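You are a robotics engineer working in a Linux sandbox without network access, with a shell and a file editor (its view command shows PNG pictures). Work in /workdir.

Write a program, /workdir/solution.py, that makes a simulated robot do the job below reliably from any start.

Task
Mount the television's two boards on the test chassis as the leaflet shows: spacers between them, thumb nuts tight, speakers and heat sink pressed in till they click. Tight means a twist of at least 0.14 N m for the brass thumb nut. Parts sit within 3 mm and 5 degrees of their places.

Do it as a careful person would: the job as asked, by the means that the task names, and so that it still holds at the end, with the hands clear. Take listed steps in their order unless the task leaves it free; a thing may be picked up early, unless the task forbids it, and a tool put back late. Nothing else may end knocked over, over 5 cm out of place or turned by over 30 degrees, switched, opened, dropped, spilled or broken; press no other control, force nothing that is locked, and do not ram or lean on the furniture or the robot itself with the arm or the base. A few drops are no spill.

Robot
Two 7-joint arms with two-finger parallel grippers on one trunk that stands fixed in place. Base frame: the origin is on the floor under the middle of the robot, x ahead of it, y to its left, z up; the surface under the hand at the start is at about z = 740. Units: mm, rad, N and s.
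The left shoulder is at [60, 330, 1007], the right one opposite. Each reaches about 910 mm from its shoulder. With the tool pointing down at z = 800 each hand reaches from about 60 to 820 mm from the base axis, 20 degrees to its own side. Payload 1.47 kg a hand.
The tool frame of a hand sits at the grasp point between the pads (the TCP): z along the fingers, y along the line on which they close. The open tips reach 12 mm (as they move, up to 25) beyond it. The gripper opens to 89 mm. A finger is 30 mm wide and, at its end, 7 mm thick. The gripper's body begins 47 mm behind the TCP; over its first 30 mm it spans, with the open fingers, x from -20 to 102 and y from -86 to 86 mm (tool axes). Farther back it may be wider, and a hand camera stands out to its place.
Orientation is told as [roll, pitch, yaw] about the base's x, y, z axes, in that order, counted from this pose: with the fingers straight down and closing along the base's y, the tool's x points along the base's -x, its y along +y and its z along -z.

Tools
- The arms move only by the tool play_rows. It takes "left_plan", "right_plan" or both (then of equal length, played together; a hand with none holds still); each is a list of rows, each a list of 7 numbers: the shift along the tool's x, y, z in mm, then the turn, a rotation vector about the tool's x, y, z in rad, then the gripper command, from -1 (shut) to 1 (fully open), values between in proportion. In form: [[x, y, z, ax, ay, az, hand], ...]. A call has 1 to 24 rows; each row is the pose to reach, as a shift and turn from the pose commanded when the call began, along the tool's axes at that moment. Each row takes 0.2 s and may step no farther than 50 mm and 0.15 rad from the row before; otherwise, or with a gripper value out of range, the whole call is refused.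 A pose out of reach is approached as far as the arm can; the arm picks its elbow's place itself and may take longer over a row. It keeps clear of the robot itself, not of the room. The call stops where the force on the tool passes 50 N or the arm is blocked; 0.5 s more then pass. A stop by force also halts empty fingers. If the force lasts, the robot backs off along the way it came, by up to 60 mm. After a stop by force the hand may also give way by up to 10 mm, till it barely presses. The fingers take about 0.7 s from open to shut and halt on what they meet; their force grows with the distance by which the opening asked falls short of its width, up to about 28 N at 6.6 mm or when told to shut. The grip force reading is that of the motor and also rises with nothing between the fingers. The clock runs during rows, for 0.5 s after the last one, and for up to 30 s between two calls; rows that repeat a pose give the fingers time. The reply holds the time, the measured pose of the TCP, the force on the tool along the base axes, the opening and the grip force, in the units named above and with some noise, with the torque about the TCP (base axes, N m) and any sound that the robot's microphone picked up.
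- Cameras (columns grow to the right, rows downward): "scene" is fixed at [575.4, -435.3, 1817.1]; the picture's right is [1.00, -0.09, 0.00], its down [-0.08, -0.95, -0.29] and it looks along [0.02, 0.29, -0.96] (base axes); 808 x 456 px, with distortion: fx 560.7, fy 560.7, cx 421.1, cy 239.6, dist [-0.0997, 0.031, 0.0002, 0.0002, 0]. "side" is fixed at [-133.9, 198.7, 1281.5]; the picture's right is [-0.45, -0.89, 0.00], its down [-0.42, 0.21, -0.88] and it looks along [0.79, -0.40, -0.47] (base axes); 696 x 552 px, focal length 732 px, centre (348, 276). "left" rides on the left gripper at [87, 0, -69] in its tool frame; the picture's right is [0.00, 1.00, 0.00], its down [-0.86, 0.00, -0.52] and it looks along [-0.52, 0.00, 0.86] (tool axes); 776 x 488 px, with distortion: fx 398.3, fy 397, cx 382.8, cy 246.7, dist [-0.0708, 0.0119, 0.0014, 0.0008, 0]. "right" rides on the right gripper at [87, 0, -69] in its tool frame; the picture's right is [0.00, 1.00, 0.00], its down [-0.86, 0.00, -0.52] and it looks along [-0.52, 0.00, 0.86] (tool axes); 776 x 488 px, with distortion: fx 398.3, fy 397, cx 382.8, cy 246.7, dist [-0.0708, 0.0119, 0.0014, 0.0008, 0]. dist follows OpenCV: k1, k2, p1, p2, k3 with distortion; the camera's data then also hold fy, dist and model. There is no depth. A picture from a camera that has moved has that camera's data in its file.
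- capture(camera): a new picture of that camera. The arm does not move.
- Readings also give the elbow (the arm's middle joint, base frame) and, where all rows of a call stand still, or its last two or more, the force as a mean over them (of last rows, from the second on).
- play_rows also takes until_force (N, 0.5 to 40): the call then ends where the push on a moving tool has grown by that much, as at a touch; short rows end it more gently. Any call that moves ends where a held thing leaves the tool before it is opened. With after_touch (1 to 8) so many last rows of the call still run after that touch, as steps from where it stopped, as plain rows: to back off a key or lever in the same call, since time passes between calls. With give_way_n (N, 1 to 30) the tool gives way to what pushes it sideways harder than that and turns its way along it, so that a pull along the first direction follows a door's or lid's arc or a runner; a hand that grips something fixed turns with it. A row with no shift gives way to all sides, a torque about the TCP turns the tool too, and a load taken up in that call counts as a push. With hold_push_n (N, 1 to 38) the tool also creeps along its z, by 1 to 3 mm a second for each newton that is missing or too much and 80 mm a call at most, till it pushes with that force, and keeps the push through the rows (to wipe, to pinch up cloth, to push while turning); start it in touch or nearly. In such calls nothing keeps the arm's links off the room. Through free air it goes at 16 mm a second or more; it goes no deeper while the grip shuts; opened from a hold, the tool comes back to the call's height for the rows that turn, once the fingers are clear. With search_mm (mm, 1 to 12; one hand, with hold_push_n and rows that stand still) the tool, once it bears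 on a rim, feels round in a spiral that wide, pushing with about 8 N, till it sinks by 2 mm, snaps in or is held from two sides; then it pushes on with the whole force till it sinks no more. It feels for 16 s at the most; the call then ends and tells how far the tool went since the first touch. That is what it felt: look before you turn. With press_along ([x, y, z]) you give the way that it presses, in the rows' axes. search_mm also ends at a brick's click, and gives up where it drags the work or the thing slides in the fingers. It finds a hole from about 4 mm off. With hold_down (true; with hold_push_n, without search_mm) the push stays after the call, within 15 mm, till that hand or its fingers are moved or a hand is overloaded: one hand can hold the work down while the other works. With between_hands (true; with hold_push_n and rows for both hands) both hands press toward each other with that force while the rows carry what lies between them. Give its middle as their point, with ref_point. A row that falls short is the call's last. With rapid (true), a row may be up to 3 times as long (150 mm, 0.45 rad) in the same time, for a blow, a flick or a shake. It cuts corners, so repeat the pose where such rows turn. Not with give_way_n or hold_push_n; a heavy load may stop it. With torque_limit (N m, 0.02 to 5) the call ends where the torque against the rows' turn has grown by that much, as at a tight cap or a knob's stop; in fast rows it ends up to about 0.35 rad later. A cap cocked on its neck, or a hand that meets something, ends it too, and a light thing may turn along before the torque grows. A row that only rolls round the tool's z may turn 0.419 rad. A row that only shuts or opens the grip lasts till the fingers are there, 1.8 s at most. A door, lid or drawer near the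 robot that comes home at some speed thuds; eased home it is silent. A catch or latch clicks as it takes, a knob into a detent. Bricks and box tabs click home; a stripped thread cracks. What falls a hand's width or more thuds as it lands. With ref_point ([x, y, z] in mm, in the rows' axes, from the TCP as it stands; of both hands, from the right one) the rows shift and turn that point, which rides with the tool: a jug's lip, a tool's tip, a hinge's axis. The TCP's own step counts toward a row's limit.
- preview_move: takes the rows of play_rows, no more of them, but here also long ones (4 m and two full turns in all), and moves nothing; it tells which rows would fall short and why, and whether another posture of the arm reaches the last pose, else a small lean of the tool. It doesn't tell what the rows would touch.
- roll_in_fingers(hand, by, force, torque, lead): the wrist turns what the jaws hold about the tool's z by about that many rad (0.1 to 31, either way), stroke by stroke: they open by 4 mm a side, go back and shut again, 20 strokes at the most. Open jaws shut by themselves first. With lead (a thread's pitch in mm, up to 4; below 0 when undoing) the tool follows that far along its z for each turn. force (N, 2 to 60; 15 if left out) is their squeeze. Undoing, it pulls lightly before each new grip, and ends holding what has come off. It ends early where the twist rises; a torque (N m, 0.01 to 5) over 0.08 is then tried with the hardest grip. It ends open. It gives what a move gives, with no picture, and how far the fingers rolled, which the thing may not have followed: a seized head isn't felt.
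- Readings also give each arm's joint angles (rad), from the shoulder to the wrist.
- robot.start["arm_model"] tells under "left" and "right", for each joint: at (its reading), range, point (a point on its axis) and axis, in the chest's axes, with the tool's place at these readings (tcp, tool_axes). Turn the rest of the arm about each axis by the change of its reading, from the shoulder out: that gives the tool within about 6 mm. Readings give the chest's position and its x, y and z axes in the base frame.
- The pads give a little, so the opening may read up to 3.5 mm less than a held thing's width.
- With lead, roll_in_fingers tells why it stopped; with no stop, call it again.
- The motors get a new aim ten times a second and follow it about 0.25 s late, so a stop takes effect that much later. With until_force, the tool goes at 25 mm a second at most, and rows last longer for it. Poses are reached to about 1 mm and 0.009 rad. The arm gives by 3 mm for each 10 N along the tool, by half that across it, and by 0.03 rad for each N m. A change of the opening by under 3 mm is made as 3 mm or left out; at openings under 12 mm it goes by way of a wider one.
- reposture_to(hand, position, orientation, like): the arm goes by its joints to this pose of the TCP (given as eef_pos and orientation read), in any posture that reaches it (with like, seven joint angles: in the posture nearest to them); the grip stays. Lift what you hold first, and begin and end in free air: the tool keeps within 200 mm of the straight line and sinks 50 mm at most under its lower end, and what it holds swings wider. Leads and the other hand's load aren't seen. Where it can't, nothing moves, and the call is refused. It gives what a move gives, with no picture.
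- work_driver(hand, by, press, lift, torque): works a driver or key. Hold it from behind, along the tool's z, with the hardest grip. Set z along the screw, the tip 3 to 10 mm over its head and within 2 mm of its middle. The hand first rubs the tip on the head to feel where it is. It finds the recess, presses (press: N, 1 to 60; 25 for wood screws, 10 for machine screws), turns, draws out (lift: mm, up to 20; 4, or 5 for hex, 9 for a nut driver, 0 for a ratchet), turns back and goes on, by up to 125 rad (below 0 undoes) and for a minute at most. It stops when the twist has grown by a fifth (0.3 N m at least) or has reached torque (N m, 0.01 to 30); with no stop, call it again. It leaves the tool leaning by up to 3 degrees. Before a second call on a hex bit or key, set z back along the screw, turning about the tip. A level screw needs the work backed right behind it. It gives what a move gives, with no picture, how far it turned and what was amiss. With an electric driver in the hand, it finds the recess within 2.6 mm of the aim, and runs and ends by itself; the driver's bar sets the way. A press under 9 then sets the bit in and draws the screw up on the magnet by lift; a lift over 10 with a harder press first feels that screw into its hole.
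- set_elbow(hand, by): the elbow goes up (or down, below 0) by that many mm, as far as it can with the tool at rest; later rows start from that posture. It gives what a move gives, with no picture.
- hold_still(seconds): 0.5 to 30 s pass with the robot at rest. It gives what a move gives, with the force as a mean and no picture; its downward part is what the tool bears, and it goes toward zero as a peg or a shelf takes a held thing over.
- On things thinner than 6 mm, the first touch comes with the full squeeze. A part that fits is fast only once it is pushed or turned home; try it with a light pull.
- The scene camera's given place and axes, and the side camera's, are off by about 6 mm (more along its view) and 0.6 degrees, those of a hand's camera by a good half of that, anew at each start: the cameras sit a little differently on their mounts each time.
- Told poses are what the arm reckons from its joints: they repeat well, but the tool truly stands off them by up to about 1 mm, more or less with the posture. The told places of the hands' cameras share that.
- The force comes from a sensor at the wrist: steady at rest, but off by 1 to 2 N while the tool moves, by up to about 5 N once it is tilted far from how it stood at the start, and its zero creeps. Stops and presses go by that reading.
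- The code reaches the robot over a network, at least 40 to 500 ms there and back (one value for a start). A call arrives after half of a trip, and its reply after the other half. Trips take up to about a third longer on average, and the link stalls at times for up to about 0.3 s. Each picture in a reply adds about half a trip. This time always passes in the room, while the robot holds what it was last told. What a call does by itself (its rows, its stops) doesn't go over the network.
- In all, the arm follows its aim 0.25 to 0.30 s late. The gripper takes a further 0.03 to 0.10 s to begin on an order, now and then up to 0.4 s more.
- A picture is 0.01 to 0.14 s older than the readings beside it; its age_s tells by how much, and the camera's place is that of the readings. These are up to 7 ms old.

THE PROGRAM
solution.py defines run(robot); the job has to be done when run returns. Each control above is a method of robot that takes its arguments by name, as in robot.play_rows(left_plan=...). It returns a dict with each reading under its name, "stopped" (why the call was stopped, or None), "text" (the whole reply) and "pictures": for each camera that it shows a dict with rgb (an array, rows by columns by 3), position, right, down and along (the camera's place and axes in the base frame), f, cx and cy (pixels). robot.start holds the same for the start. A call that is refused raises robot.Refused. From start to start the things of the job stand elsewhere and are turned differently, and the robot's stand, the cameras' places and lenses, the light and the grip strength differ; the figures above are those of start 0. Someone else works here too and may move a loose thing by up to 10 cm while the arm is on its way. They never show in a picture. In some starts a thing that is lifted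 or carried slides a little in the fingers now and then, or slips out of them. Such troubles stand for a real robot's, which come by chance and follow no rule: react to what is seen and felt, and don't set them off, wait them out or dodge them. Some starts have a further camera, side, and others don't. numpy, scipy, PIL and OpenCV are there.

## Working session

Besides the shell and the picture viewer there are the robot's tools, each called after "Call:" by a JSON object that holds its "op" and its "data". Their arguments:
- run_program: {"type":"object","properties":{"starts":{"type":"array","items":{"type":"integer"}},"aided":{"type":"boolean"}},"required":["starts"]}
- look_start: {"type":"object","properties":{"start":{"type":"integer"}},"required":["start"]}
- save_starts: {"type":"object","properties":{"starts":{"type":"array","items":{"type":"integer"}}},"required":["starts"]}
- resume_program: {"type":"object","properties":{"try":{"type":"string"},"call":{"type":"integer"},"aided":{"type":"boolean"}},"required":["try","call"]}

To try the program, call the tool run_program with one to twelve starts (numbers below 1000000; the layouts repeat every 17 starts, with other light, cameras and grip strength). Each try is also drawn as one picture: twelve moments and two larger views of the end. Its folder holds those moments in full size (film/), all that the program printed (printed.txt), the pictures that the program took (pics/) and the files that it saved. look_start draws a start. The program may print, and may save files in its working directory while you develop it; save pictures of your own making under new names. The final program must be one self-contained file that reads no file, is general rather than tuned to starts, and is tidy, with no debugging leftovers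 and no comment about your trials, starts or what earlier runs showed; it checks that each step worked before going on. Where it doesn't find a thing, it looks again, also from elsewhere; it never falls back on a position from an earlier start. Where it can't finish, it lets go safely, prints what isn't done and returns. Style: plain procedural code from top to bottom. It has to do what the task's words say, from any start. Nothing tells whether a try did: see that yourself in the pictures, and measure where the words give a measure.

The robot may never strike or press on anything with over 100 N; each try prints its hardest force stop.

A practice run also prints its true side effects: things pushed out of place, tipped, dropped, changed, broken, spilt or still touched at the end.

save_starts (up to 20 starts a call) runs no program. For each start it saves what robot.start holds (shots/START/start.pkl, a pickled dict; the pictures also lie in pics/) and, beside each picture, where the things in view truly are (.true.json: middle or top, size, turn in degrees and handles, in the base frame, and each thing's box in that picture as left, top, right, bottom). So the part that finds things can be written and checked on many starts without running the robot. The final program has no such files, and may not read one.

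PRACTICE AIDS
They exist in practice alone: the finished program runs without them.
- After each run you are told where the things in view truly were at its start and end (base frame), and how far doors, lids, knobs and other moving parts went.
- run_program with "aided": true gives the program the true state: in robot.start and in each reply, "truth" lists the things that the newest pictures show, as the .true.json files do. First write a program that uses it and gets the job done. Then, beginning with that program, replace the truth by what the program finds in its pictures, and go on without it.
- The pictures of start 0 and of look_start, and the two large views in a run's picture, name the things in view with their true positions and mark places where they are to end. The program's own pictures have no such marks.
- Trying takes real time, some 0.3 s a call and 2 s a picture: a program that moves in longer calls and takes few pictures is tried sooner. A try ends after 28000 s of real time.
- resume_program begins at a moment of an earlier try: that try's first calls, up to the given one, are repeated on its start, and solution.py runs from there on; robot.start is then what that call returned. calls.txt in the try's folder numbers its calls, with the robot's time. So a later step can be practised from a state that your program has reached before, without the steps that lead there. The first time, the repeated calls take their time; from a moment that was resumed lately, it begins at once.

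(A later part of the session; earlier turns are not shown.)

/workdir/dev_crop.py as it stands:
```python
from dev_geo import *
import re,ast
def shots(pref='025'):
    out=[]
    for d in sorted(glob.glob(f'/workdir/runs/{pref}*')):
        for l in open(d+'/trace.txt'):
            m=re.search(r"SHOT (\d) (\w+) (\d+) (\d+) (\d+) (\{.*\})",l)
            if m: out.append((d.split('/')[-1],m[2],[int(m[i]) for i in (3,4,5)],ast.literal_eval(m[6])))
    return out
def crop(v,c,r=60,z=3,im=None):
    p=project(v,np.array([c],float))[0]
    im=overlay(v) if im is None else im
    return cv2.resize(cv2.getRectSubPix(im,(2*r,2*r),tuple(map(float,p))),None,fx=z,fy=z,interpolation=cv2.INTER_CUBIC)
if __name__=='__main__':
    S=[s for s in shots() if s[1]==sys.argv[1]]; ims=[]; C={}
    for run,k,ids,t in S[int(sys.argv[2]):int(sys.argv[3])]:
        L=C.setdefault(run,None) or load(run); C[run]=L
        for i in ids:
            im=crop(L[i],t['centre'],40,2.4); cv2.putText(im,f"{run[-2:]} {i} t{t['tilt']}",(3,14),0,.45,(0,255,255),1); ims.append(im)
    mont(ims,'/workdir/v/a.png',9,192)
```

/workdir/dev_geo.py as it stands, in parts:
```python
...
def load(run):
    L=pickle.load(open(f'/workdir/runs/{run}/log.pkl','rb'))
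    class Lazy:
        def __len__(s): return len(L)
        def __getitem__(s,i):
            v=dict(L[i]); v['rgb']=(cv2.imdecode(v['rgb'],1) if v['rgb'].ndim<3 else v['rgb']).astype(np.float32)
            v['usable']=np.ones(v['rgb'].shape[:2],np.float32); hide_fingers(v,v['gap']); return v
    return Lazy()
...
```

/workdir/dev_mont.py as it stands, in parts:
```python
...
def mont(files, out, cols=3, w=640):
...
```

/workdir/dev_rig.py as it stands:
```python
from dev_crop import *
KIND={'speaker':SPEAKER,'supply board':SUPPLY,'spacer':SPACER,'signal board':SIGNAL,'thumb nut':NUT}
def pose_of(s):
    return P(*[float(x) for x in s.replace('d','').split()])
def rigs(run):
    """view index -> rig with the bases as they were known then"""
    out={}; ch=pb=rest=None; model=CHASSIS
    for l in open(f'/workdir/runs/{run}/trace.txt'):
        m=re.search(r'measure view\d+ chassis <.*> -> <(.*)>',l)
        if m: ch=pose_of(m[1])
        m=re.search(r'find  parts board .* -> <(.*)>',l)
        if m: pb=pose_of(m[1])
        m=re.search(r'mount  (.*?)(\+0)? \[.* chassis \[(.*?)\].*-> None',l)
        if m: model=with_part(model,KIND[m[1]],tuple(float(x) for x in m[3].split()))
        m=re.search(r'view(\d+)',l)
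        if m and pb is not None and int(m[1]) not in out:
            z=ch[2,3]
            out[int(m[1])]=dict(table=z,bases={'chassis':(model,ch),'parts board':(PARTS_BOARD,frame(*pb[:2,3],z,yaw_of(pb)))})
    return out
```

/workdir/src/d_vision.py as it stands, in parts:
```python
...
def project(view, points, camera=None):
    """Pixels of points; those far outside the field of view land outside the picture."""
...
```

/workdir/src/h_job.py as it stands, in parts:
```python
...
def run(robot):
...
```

```bash
cd /workdir && cat > t.py <<'EOF'
from dev_rig import *
ims=[]
def show(run,c,t0,n=2,r=130):
    L=load(run); c=np.array(c,float); k=0
    ids=sorted({int(m[2]) for l in open(f'runs/{run}/trace.txt') for m in [re.search(r'^\[([\d.]+) .*view(\d+)',l)] if m and float(m[1])>t0})
    for i in ids:
        p=project(L[i],c[None])[0]
        if 60<p[0]<716 and 60<p[1]<330 and k<n:
            im=crop(L[i],c,r,1.5); cv2.putText(im,f'{run[-2:]} v{i}',(3,14),0,.5,(0,255,255),1); ims.append(im); k+=1
show('031_start57',(615,41,765),72); show('031_start67',(625,-29,772),82); show('031_start74',(785,-73,763),157,4)
show('031_start64',(605,-33,772),492); show('031_start70',(580,148,760),145); show('031_start63',(434,-312,783),213); show('031_start72',(772,-155,775),584)
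mont(ims,'/workdir/v/a.png',4,390)
EOF
python3 t.py
```

```text
(no output)
```

View /workdir/v/a.png

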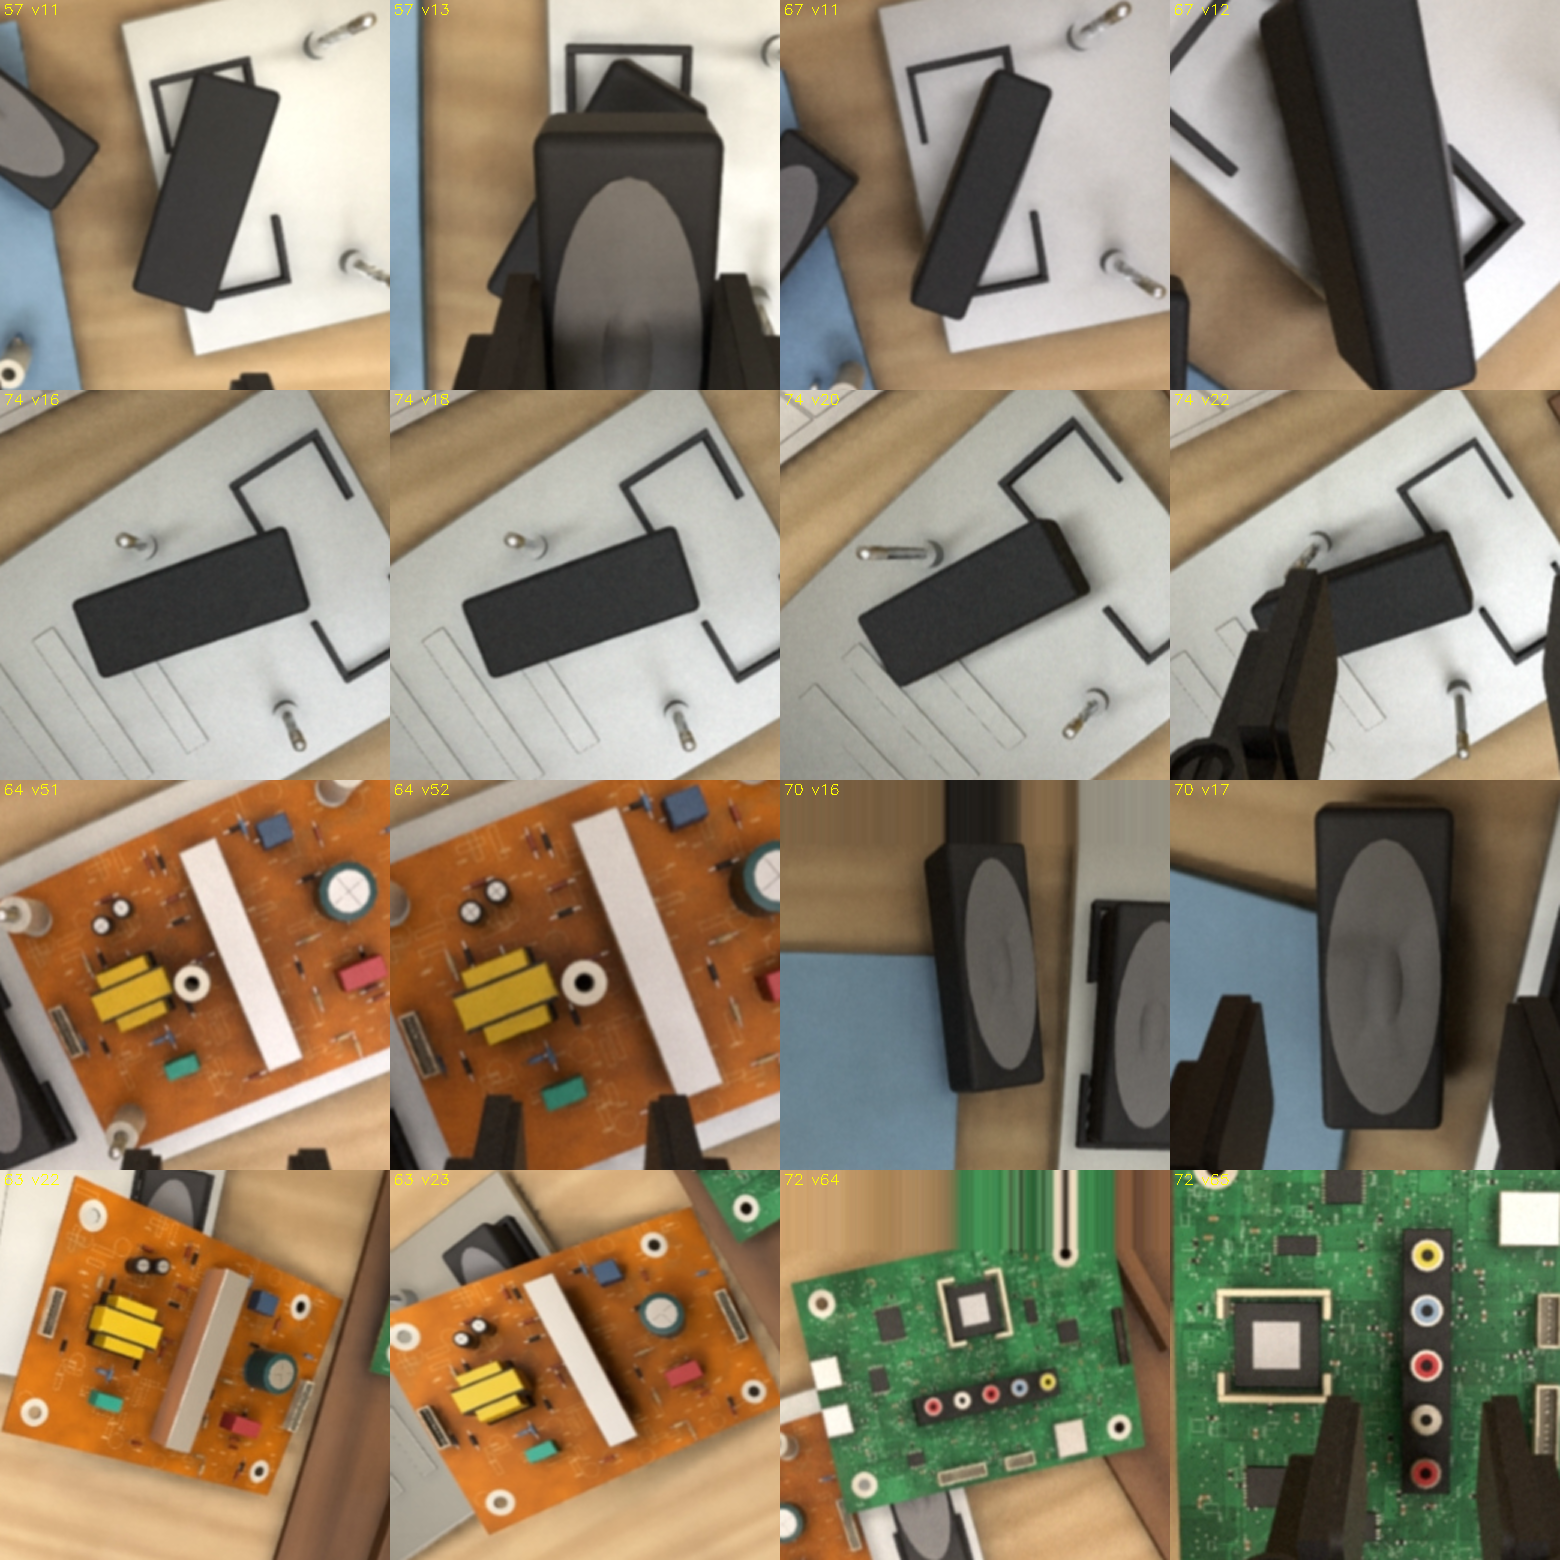

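```bash
cd /workdir && ls && cat build.sh && wc -l src/*.py && cat src/a_head.py src/b_*.py
```

```text
__pycache__
build.sh
dev_ba.py
dev_ba2.py
dev_ba3.py
dev_chgeo.py
dev_crop.py
dev_ev.py
dev_ev2.py
dev_geo.py
dev_layout.py
dev_lint.py
dev_log.py
dev_mont.py
dev_p.py
dev_rig.py
dev_run1.py
dev_t1.py
dev_t2.py
dev_t3.py
dev_t4.py
dev_util.py
dev_x1.py
dev_x2.py
dev_x3.py
devlib.py
pics
runs
shots
solution.py
src
src_022
src_023
src_024
src_026
src_027
start0
t.py
t_hand.py
tv.sh
v
#!/bin/sh
cat src/[a-z]_*.py "$@" > solution.py && (cd /tmp && python3 -c "import runpy; runpy.run_path('/workdir/solution.py'); print('built')")
   11 src/a_head.py
  157 src/b_models.py
   41 src/c_geom.py
  240 src/d_vision.py
  174 src/e_motion.py
  137 src/f_find.py
  320 src/g_handle.py
  128 src/h_job.py
 1208 total
"""Mount the television's two boards on the test chassis, in the order of the leaflet.

Lengths are in mm, angles in rad. A pose is a 4 x 4 matrix in the base frame. A thing's own
frame has its origin in the middle of its underside; on the chassis, the boards and their rest,
x runs along the chassis and y toward the two studs that stand closer together.
"""
import cv2
import numpy as np
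from scipy.optimize import least_squares
from scipy.spatial.transform import Rotation

# ---------------------------------------------------------------- what the things look like

WOOD, BLUE, BROWN = (190, 155, 110), (120, 155, 185), (105, 72, 50)
STEEL, BLACK, GREY, WHITE = (190, 190, 185), (38, 38, 38), (120, 120, 120), (232, 228, 218)
ORANGE, GREEN, BRASS, YELLOW = (205, 110, 30), (45, 125, 70), (205, 160, 55), (220, 180, 50)

# Weights of red, green and blue that make the inside of an outline brighter than the outside.
LIGHT, DARK = (0.33, 0.33, 0.33), (-0.33, -0.33, -0.33)
REDDER, BLUER, GREENER = (1, 0, 0), (0, 0, 1), (-1, 1, 0)
COOLER, WARMER, LESS_BLUE = (-0.8, 0, 1), (0.8, 0, -1), (0.4, 0, -1)
ANY = (0, 0, 0)

STUDS = [(-72, -47), (-72, 47), (58, 47), (72, -47)]
SEATS = [(-122, 0), (122, 0)]
CHIP = (4, 28)
PEGS = [(x, y, 0) for x in (-46, 46) for y in (-50, 0, 50)]

# Heights above the underside of the chassis, of the signal board and of the boards' rest.
PLATE, CLIP_RIM, COLLAR, SPACER_FOOT, SPACER_TOP = 9, 15, 17, 19, 45
NUT_FOOT, THREAD_TOP, STUD_TIP = 47, 52, 62
CHIP_TOP, BRACKET_RIM = 4, 8
RIB_TOP = 20
PEG_HEIGHT = 9
ON_REST = (0, 73, RIB_TOP)


def box(x, y, width, depth):
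    return np.array([[-1, -1], [1, -1], [1, 1], [-1, 1]]) * [width / 2, depth / 2] + [x, y]


def oval(x, y, width, depth=None, corners=32):
    angles = np.arange(corners) * 2 * np.pi / corners
    return np.c_[x + width / 2 * np.cos(angles), y + (depth or width) / 2 * np.sin(angles)]


def outline(corners, low, high, weights, step=4.0):
    """Edge points of an upright prism: rows of x, y, low z, high z, outward normal, weights."""
    rows = []
    for a, b in zip(corners, np.roll(corners, -1, axis=0)):
        length = np.linalg.norm(b - a)
        count = max(1, int(length / step))
        normal = np.array([b[1] - a[1], a[0] - b[0]]) / length
        rows += [[*(a + (b - a) * (i + 0.5) / count), low, high, *normal, *weights]
                 for i in range(count)]
    return np.array(rows)


def clip_corners(x, way):
    half = np.array([[20.5, 18.4], [20.5, 48.6], [-20.5, 48.6], [-20.5, 18.4],
                     [-18, 18.4], [-18, 46], [18, 46], [18, 18.4]])
    return half * way + [x, 0]


def grip(x, y, low, side, width, opening, tilt=0.0, turns=(0,), shifts=(0,), spare=4.0):
    """Where a thing is gripped: the place, the height of the fingertips above its underside, the
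    bearing of the hand's camera, its width there, the opening to come with, the least tilt, and
    the turns, the shifts along y and the further height that do as well."""
    return dict(x=x, y=y, low=low, side=side, width=width, opening=opening, tilt=tilt,
                turns=turns, shifts=shifts, spare=spare)


def model(name, size, level, scale, turn, ground, paint, edges, hold=None, tipped=False):
    """A thing: its size, the height and pixels per mm of its drawing, the turn after which it
    looks the same (0 if it is round), what it may lie on, its drawing, its edges and its grip."""
    return dict(name=name, size=np.array(size, float), level=level, scale=scale, turn=turn,
                ground=ground, paint=paint, edges=np.vstack(edges), grip=hold, tipped=tipped, parts=[])


def is_large(thing):
    return thing["size"][0] > 100


def is_small(thing):
    return thing["size"].max() < 50


def with_part(base, part, seat):
    """The model of a thing that bears another at a seat (x, y, z). A board has play there, so
    its edges don't count toward those of the whole."""
    covered = np.all(np.abs(base["edges"][:, :2] - seat[:2]) < part["size"][:2] / 2 + 4, axis=1)
    paint = [(corners + seat[:2], colour) for corners, colour in part["paint"]]
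    whole = dict(base, edges=base["edges"][~covered], paint=base["paint"] + paint,
                 parts=base["parts"] + [(part, seat)])
    if is_large(part):
        return dict(whole, level=seat[2] + part["level"], turn=part["turn"])
    return dict(whole, edges=np.vstack([whole["edges"], part["edges"] + np.r_[seat, seat[2], np.zeros(5)]]))


CLIPS = [clip_corners(x, way) for x, _ in SEATS for way in (1, -1)]
CHASSIS = model("chassis", (300, 150, PLATE), PLATE, 0.5, np.pi, [WOOD],
                [(box(0, 0, 300, 150), STEEL)] + [(clip, BLACK) for clip in CLIPS],
                [outline(box(0, 0, 298, 148), 8.7, 8.7, COOLER, 5)]
                + [outline(clip, 9.4, 14.9, DARK, 3) for clip in CLIPS])

RINGS = [(oval(x, y, 14), WHITE) for x, y in STUDS] + [(oval(x, y, 6), BLACK) for x, y in STUDS]
RING_EDGES = [outline(oval(x, y, 14), 2, 2, BLUER) for x, y in STUDS]
SUPPLY = model("supply board", (170, 120, 2), 4, 0.5, 2 * np.pi, [BROWN, WOOD],
               [(box(0, 0, 170, 120), ORANGE), (box(0, 0, 15, 90), WHITE),
                (box(-46, 2, 28, 26), YELLOW), (oval(46, 6, 21), GREY)] + RINGS,
               RING_EDGES + [outline(box(0, 0, 170, 120), 2, 2, WARMER, 8)],
               grip(0, 0, 5, np.pi / 2, 15, 25, 0.4))
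SIGNAL = model("signal board", (170, 120, 2), 4, 0.5, 2 * np.pi, [BROWN, WOOD],
               [(box(0, 0, 170, 120), GREEN), (box(0, -16, 74, 14), BLACK),
                (box(*CHIP, 30, 30), BLACK), (box(*CHIP, 14, 14), STEEL),
                (box(-78, 14, 14, 15), WHITE), (box(-78, -10, 14, 15), WHITE),
                (box(42, -45, 16, 18), STEEL)] + RINGS,
               RING_EDGES + [outline(box(0, 0, 170, 120), 2, 2, GREENER, 8)],
               grip(-10, -16, 5, 0, 14, 25, 0.4))
RIBS = [box(x, y, 9.2, 89) for x in (-40, 40) for y in (-73.2, 73.2)]
REST = model("board rest", (200, 290, 8), 8, 0.5, np.pi, [WOOD],
             [(box(0, 0, 200, 290), BROWN)],
             [outline(box(0, 0, 200, 290), 0, 7.2, DARK, 5)] + [outline(rib, 19.2, 19.2, ANY, 8) for rib in RIBS],
             grip(-40, -88, 11, np.pi / 2, 10, 30, 0.2))
PARTS_BOARD = model("parts board", (140, 270, 8), 8, 0.3, np.pi, [WOOD],
                    [(box(0, 0, 140, 270), BLUE)],
                    [outline(box(0, 0, 140, 270), 0, 8, COOLER, 5)])

ALL_ROUND = np.linspace(-1.6, 1.6, 9)
SPEAKER = model("speaker", (34, 90, 22), 22, 1.0, np.pi, [BLUE, WOOD, STEEL],
                [(box(0, 0, 34, 90), BLACK), (oval(0, 0, 29, 76), GREY)],
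                [outline(oval(0, 0, 29.2, 75.5, 64), 22.9, 22.9, LIGHT),
                 outline(box(0, 0, 33.3, 89.2), 1.8, 20.5, DARK)],
                grip(0, 0, 7, np.pi / 2, 34, 46, 0.2, shifts=(-24, -12, 0, 12, 24), spare=8))
SPACER = model("spacer", (13, 13, 26), 26, 2.0, 0, [BLUE, WOOD, ORANGE],
               [(oval(0, 0, 13), WHITE), (oval(0, 0, 6), BLACK)],
               [outline(oval(0, 0, 13.3), 26, 26, LIGHT), outline(oval(0, 0, 6, corners=20), 26, 26, DARK)],
               grip(0, 0, 11, np.pi / 2, 13, 24, turns=ALL_ROUND, spare=8))
NUT = model("thumb nut", (20, 20, 13), 13, 1.5, 0, [BLUE, WOOD, GREEN],
            [(oval(0, 0, 20), BRASS), (oval(0, 0, 5.4), BLACK)],
            [outline(oval(0, 0, 20), 13, 13, ANY), outline(oval(0, 0, 20), 3, 13, ANY),
             outline(oval(0, 0, 5.4, corners=20), 13, 13, DARK)],
            grip(0, 0, 3.5, np.pi / 2, 20, 30, turns=ALL_ROUND))
FINS = [box(x, 0, 1.9, 28) for x in np.linspace(-13.05, 13.05, 7)]
HEAT_SINK = model("heat sink", (28, 28, 16), 16, 2.0, np.pi, [BLUE, WOOD, GREEN],
                  [(box(0, 0, 28, 28), (70, 70, 68))] + [(fin, STEEL) for fin in FINS],
                  [outline(fin, 16, 16, REDDER, 7) for fin in FINS] + [outline(box(0, 0, 28, 28), 0, 16, ANY, 2)],
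                  grip(0, 0, 6, np.pi / 2, 28, 38))

# A round part on its side has its top toward y. It is gripped with the tool tilted back and with its
# foot standing out past the fingers, so that tilting the tool the other way sets it on that foot.
SPACER_ON_SIDE = model("spacer", (13, 26, 13), 6.5, 1.5, np.pi, [BLUE, WOOD, ORANGE, GREY],
                       [(box(0, 0, 13, 26), (205, 198, 182))],
                       [outline(box(0, 0, 13.2, 26.7), 6.5, 6.5, ANY, 2)],
                       grip(0, 7, 1.3, np.pi / 2, 13, 24, -0.2, turns=(0, np.pi)), tipped=True)
NUT_PROFILE = np.array([[-5.2, -6.6], [5.2, -6.6], [5.2, -3.2], [10, -3.2],
                        [10, 6.6], [-10, 6.6], [-10, -3.2], [-5.2, -3.2]])
NUT_ON_SIDE = model("thumb nut", (20, 13, 20), 10, 1.5, 2 * np.pi, [BLUE, WOOD, GREEN],
                    [(NUT_PROFILE, (175, 125, 35))], [outline(NUT_PROFILE, 10, 10, LESS_BLUE, 1.5)],
                    grip(0, 10.5, 2, np.pi / 2, 20, 30, -0.2), tipped=True)
NUT_ON_HEAD = model("thumb nut", (20, 20, 13), 13, 1.5, 0, NUT["ground"], NUT["paint"],
                    [outline(oval(0, 0, 20), 9.8, 9.8, ANY), outline(oval(0, 0, 20), 0, 9.8, ANY),
                     outline(oval(0, 0, 5.4, corners=20), 13, 13, DARK)],
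                    grip(0, 0, 2, np.pi / 2, 20, 30), tipped=True)
SPEAKER_ON_SIDE = model("speaker", (22, 90, 34), 34, 1.0, np.pi, SPEAKER["ground"],
                        [(box(0, 0, 22, 90), BLACK)], [outline(box(0, 0, 21.6, 89.2), 1.8, 32.5, DARK)],
                        grip(0, 0, 19, np.pi / 2, 22, 32, 0.3, shifts=(-12, 0, 12)), tipped=True)
LOOSE_PARTS = [SPEAKER, SPACER, NUT, HEAT_SINK, SPEAKER_ON_SIDE, SPACER_ON_SIDE, NUT_ON_SIDE]
```

```bash
cd /workdir && cat src/c_*.py src/d_*.py
```

```text
# ---------------------------------------------------------------- geometry

def frame(x=0.0, y=0.0, z=0.0, yaw=0.0):
    return displacement([x, y, z, 0, 0, yaw])


def displacement(six):
    """The pose of a shift and a rotation vector."""
    pose = np.eye(4)
    pose[:3, 3] = six[:3]
    pose[:3, :3] = Rotation.from_rotvec(six[3:]).as_matrix()
    return pose


def difference(a, b):
    """Shift and rotation vector from pose a to pose b, in the axes of a."""
    step = np.linalg.inv(a) @ b
    return np.r_[step[:3, 3], Rotation.from_matrix(step[:3, :3]).as_rotvec()]


def apply(pose, points):
    return np.asarray(points, float) @ pose[:3, :3].T + pose[:3, 3]


def yaw_of(pose):
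    return np.arctan2(pose[1, 0], pose[0, 0])


def wrap(angle):
    return (angle + np.pi) % (2 * np.pi) - np.pi


def raised(pose, by):
    return frame(z=by) @ pose


def apart(a, b):
    """Level distance between two poses."""
    return np.linalg.norm(a[:2, 3] - b[:2, 3])


# ---------------------------------------------------------------- vision

CLEARLY = 0.7  # a share of edge points that clutter does not fit by chance


def make_view(picture):
    """A picture with its camera's pose, lens and the mask of its usable pixels."""
    camera = np.eye(4)
    camera[:3] = np.c_[picture["right"], picture["down"], picture["along"], picture["position"]]
    rgb = cv2.GaussianBlur(np.asarray(picture["rgb"], np.float32), (0, 0), 0.7)
    return dict(rgb=rgb, camera=camera, usable=np.ones(rgb.shape[:2], np.float32),
                focal=np.array([picture["f"], picture.get("fy", picture["f"])]),
                centre=np.array([picture["cx"], picture["cy"]]),
                dist=np.array(picture.get("dist", np.zeros(5)), float))


def project(view, points, camera=None):
    """Pixels of points; those far outside the field of view land outside the picture."""
    local = apply(np.linalg.inv(view["camera"] if camera is None else camera), points)
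    x, y = np.clip(local[..., :2] / np.maximum(local[..., 2:], 1.0), -1.5, 1.5).T
    k1, k2, p1, p2, k3 = view["dist"]
    r2 = x * x + y * y
    gain = 1 + r2 * (k1 + r2 * (k2 + r2 * k3))
    bent = np.array([x * gain + 2 * p1 * x * y + p2 * (r2 + 2 * x * x),
                     y * gain + 2 * p2 * x * y + p1 * (r2 + 2 * y * y)]).T
    return bent * view["focal"] + view["centre"]


def sample(image, pixels):
    pixels = pixels.astype(np.float32)
    return cv2.remap(image, pixels[..., 0], pixels[..., 1], cv2.INTER_LINEAR)


def hide(view, points):
    """Mark the pixels behind the hull of these points as not usable."""
    hull = cv2.convexHull(project(view, points).round().astype(np.int32))
    cv2.fillConvexPoly(view["usable"], hull, 0)
    cv2.polylines(view["usable"], [hull], True, 0, 2)


def hide_fingers(view, gap):
    tip = tip_length(gap)
    for side in (-1, 1):
        for section in ([(0, 7, 0), (0, 11, 10), (0, 13, 40)], [(0, 20, 45), (0, 24, 56), (0, 40, 72)]):
            hide(view, apply(view["tool"], [[x, side * (gap / 2 + y), tip - back] for inner, outer, back in section
                                            for y in (inner, outer) for x in (-15, 15)]))


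def hide_thing(view, thing, pose):
    hide(view, apply(pose, lattice([-0.5, 0.5], [-0.5, 0.5], [0, 1]) * thing["size"]))


def tip_length(gap):
    """How far the fingertips stand beyond the TCP at an opening."""
    return np.interp(gap, [0, 20, 45, 70, 89], [24.3, 25.0, 23.6, 18.8, 12.5])


def colour_features(rgb):
    """Brightness and two hues, on which light and colour cast act mostly as offsets."""
    red, green, blue = np.moveaxis(rgb, -1, 0)
    total = red + green + blue + 40
    return np.dstack([np.log(total), 3 * (red - blue) / total,
                      3 * (2 * green - red - blue) / total]).astype(np.float32)


def drawing(thing, ground):
    """The thing seen from above on a ground colour, as colour features."""
    fine = 4 * thing["scale"]
    width, depth = 2 * np.ceil((thing["size"][:2] * 0.53 + 2) * thing["scale"]).astype(int) + 1
    image = np.full((4 * depth, 4 * width, 3), ground, np.float32)
    for corners, colour in thing["paint"]:
        pixels = corners * fine + [2 * width - 0.5, 2 * depth - 0.5]
        cv2.fillPoly(image, [(pixels * 16).round().astype(np.int32)], colour, shift=4)
    image = cv2.resize(image, (width, depth), interpolation=cv2.INTER_AREA)
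    return colour_features(cv2.GaussianBlur(image, (0, 0), 0.9))


def match_drawing(view, thing, around, radius, yaw_range=np.pi, most=1):
    """The poses within a radius of another, on its level, where the picture is most like the
    thing's drawing, as (likeness, pose), best first."""
    scale, diagonal = thing["scale"], np.linalg.norm(thing["size"][:2])
    half = int((radius + 0.55 * diagonal + 4) * scale)
    steps = np.arange(-half, half + 1) / scale
    grid = np.dstack([*np.meshgrid(steps, steps), np.full((len(steps),) * 2, thing["level"])])
    pixels = project(view, apply(around, grid))
    seen = sample(view["usable"], pixels) > 0.99
    if seen.sum() < 0.5 * thing["size"][0] * thing["size"][1] * scale ** 2:
        return []
    top = colour_features(sample(view["rgb"], pixels))
    top[~seen] = np.median(top[seen], axis=0)
    drawings = [drawing(thing, ground) for ground in thing["ground"]]
    yaw_range = min(yaw_range, thing["turn"] / 2)
    best = np.full(top.shape[:2], -1.0, np.float32)
    best_yaw = np.zeros_like(best)
    yaw_step = 0.18 if thing["tipped"] else 0.07
    for yaw in np.linspace(-yaw_range, yaw_range, 2 * int(np.ceil(yaw_range / yaw_step)) + 1):
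        turn = cv2.getRotationMatrix2D((half, half), np.degrees(yaw), 1)
        turned = cv2.warpAffine(top, turn, best.shape, borderMode=cv2.BORDER_REPLICATE)
        likeness = np.max([cv2.matchTemplate(turned, d, cv2.TM_CCOEFF_NORMED) for d in drawings], axis=0)
        likeness = np.pad(likeness, [(n // 2, n // 2) for n in drawings[0].shape[:2]])
        likeness = cv2.warpAffine(likeness, turn, best.shape, flags=cv2.INTER_LINEAR | cv2.WARP_INVERSE_MAP)
        best_yaw[likeness > best] = yaw
        best = np.maximum(best, likeness)
    best[~seen | (np.hypot(grid[..., 0], grid[..., 1]) > radius)] = -1
    found = []
    while len(found) < most and best.max() > (0.45 if thing["tipped"] else 0.3):
        row, column = np.unravel_index(best.argmax(), best.shape)
        found.append((best[row, column], around @ frame(steps[column], steps[row], 0, best_yaw[row, column])))
        cv2.circle(best, (int(column), int(row)), int(0.8 * thing["size"][:2].min() * scale), -1, -1)
    return found


def edge_points(view, edges, pose, camera):
    """A thing's edge points as the camera sees them, their pixels and the way across them."""
    eye = apply(np.linalg.inv(pose), camera[:3, 3])
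    facing = np.sum((eye[:2] - edges[:, :2]) * edges[:, 4:6], axis=1) > 0
    points = np.c_[edges[:, :2], np.where(facing, edges[:, 2], edges[:, 3])]
    tangents = np.c_[-edges[:, 5], edges[:, 4], np.zeros(len(edges))]
    pixels = project(view, apply(pose, points), camera)
    along = project(view, apply(pose, points + 0.2 * tangents), camera) - pixels
    along /= np.linalg.norm(along, axis=1, keepdims=True) + 1e-9
    return points, pixels, along[:, ::-1] * [-1, 1]


def strength(steps, edges):
    """How well steps of colour (..., edge point, 3) are what the edge points expect."""
    weights = edges[:, 6:9]
    return np.where(weights.any(axis=1), np.sum(steps * weights, axis=-1), 0.6 * np.linalg.norm(steps, axis=-1))


def sweep_edges(view, edges, pose, shifts, turns):
    """Of a pose turned and shifted in each of these ways, the one whose edges show best."""
    best = (-1.0, pose)
    for turn in turns:
        turned = pose @ displacement([0, 0, 0, *turn])
        points, _, across = edge_points(view, edges, turned, view["camera"])
        pixels = project(view, apply(turned, points) + (shifts @ pose[:3, :3].T)[:, None])
        over, along = (sample(view["rgb"], pixels - way) - sample(view["rgb"], pixels + way)
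                       for way in (1.5 * across, 1.5 * across[:, ::-1] * [-1, 1]))
        clear = strength(over, edges) - 0.6 * np.linalg.norm(along, axis=-1)
        seen = sample(view["usable"], pixels) > 0.99
        scores = np.sum(seen * np.clip(clear / (np.abs(clear) + 10), -0.2, 1), axis=1) / (seen.sum(axis=1) + 10)
        if scores.max() > best[0]:
            best = (scores.max(), pose @ displacement([*shifts[scores.argmax()], *turn]))
    return best[1]


def find_edges(view, edges, pose, camera, reach):
    """For a thing's edge points in view: the point, the pixel of the strongest fitting edge
    within reach, the direction across it, and whether there was such an edge."""
    points, pixels, across = edge_points(view, edges, pose, camera)
    offsets = np.arange(-reach - 1, reach + 1.1, 0.5)
    lines = pixels + offsets[:, None, None] * across
    profile = sum(sample(view["rgb"], lines + k * across[:, ::-1] * [-1, 1]) for k in (-1, 0, 1)) / 3
    slope = strength(profile[:-2] - profile[2:], edges).T
    inner = slope[:, 1:-1]
    peaks = (inner >= slope[:, :-2]) & (inner > slope[:, 2:])
    index = np.argmax(inner * peaks * np.exp(-0.5 * (offsets[2:-2] / reach) ** 2), axis=1)
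    before, peak, after = (slope[np.arange(len(edges)), index + k] for k in (0, 1, 2))
    found = (peak > 2.5) & (peak >= before) & (peak > after)
    offset = offsets[index + 2] + 0.25 * (before - after) / np.minimum(before - 2 * peak + after, -1e-3)
    seen = sample(view["usable"], pixels + np.array([-2.0, 0, 2.0])[:, None, None] * across).min(axis=0) > 0.99
    return points[seen], (pixels + offset[:, None] * across)[seen], across[seen], found[seen]


def fit_edges(views, edges, pose, freedom, reaches=(6, 3, 2), camera_freedom=np.zeros(6)):
    """Fit a pose, and if freed a correction of the camera's mount, to the edges in the views.

    The freedoms are the spreads to expect in the three shifts and turns, 0 for fixed. Returns
    the pose, the correction, the share of visible edge points that fit and their number."""
    spread = np.r_[freedom, camera_freedom]
    free = spread > 0

    def unpack(values):
        full = np.zeros(12)
        full[free] = values * spread[free]
        return pose @ displacement(full[:6]), displacement(full[6:])

    def misses(values, matches):
        fitted, mount = unpack(values)
        return np.concatenate([
            np.sum((project(view, apply(fitted, points), view["camera"] @ mount) - pixels) * across, axis=1)[found]
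            for view, (points, pixels, across, found) in zip(views, matches)])

    values = np.zeros(free.sum())
    for reach in reaches:
        fitted, mount = unpack(values)
        matches = [find_edges(view, edges, fitted, view["camera"] @ mount, reach) for view in views]
        soft = max(0.4, reach / 5)

        def cost(values):
            miss = misses(values, matches) / soft
            return np.r_[np.sign(miss) * np.sqrt(np.log1p(miss ** 2)), 0.7 * values]

        values = least_squares(cost, values, max_nfev=15).x
    good = int(np.sum(np.abs(misses(values, matches)) < 1.3))
    return *unpack(values), good / max(1, sum(len(match[0]) for match in matches)), good


def lattice(*axes):
    """All points whose coordinates are taken from these lists."""
    return np.stack(np.meshgrid(*axes), axis=-1).reshape(-1, len(axes)).astype(float)


def edges_in_sight(view, thing, pose):
    """The edge points of a thing that no board on it hides."""
    edges, eye = thing["edges"], apply(np.linalg.inv(pose), view["camera"][:3, 3])
    for part, seat in thing["parts"]:
        if is_large(part):
            share = (seat[2] - edges[:, 3:4]) / (eye[2] - edges[:, 3:4])
            off = np.abs(edges[:, :2] + share * (eye[:2] - edges[:, :2]) - seat[:2])
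            edges = edges[(share[:, 0] < 0) | np.any(off > part["size"][:2] / 2 + 4, axis=1)]
    return edges


def measure(view, thing, guess, within=7.0, give=0.0, least=0.55):
    """The pose of a thing that lies near a guess, or None if under the least share of its edges
    are there. It stays on the guess's level, unless `give` says how far that may be off."""
    steps = np.linspace(-within, within, 21)
    turns = np.linspace(-0.1, 0.1, 5 + 2 * int(thing["size"].max() / 40)) if thing["turn"] else [0]
    edges = edges_in_sight(view, thing, guess)
    pose = sweep_edges(view, edges, guess, lattice(steps, steps, [0]), lattice([0], [0], turns))
    freedom = [2, 2, give, 0, 0, 0.05 * bool(thing["turn"])]
    pose, _, share, count = fit_edges([view], edges, pose, freedom, (6, 4, 2, 2) if give else (4, 2, 2))
    enough = 0.72 * len(edges) if thing["tipped"] else min(0.3 * len(edges), 50)
    return pose if share > least and count > enough else None


def measure_freely(views, thing, guess):
    """The pose of a thing that may lie higher or lower than it seemed in the first view, and
    askew; or None if its edges aren't there."""
    ray = apply(guess, [0, 0, thing["level"]]) - views[0]["camera"][:3, 3]
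    lean = 0.0 if is_small(thing) else 0.15
    freedom = [3, 3, 4, lean, lean, 0.05 * bool(thing["turn"])]
    reaches = (14, 10, 6, 4, 2, 2) if is_large(thing) else (6, 4, 2, 2)
    fits = [fit_edges(views, thing["edges"], frame(*(ray * height / ray[2])) @ guess, freedom, reaches)
            for height in np.arange(-12, 41, 4.0)]
    pose, _, share, count = max(fits, key=lambda fit: fit[3])
    return pose if share > CLEARLY and count > min(0.3 * len(thing["edges"]), 50) * len(views) else None
```

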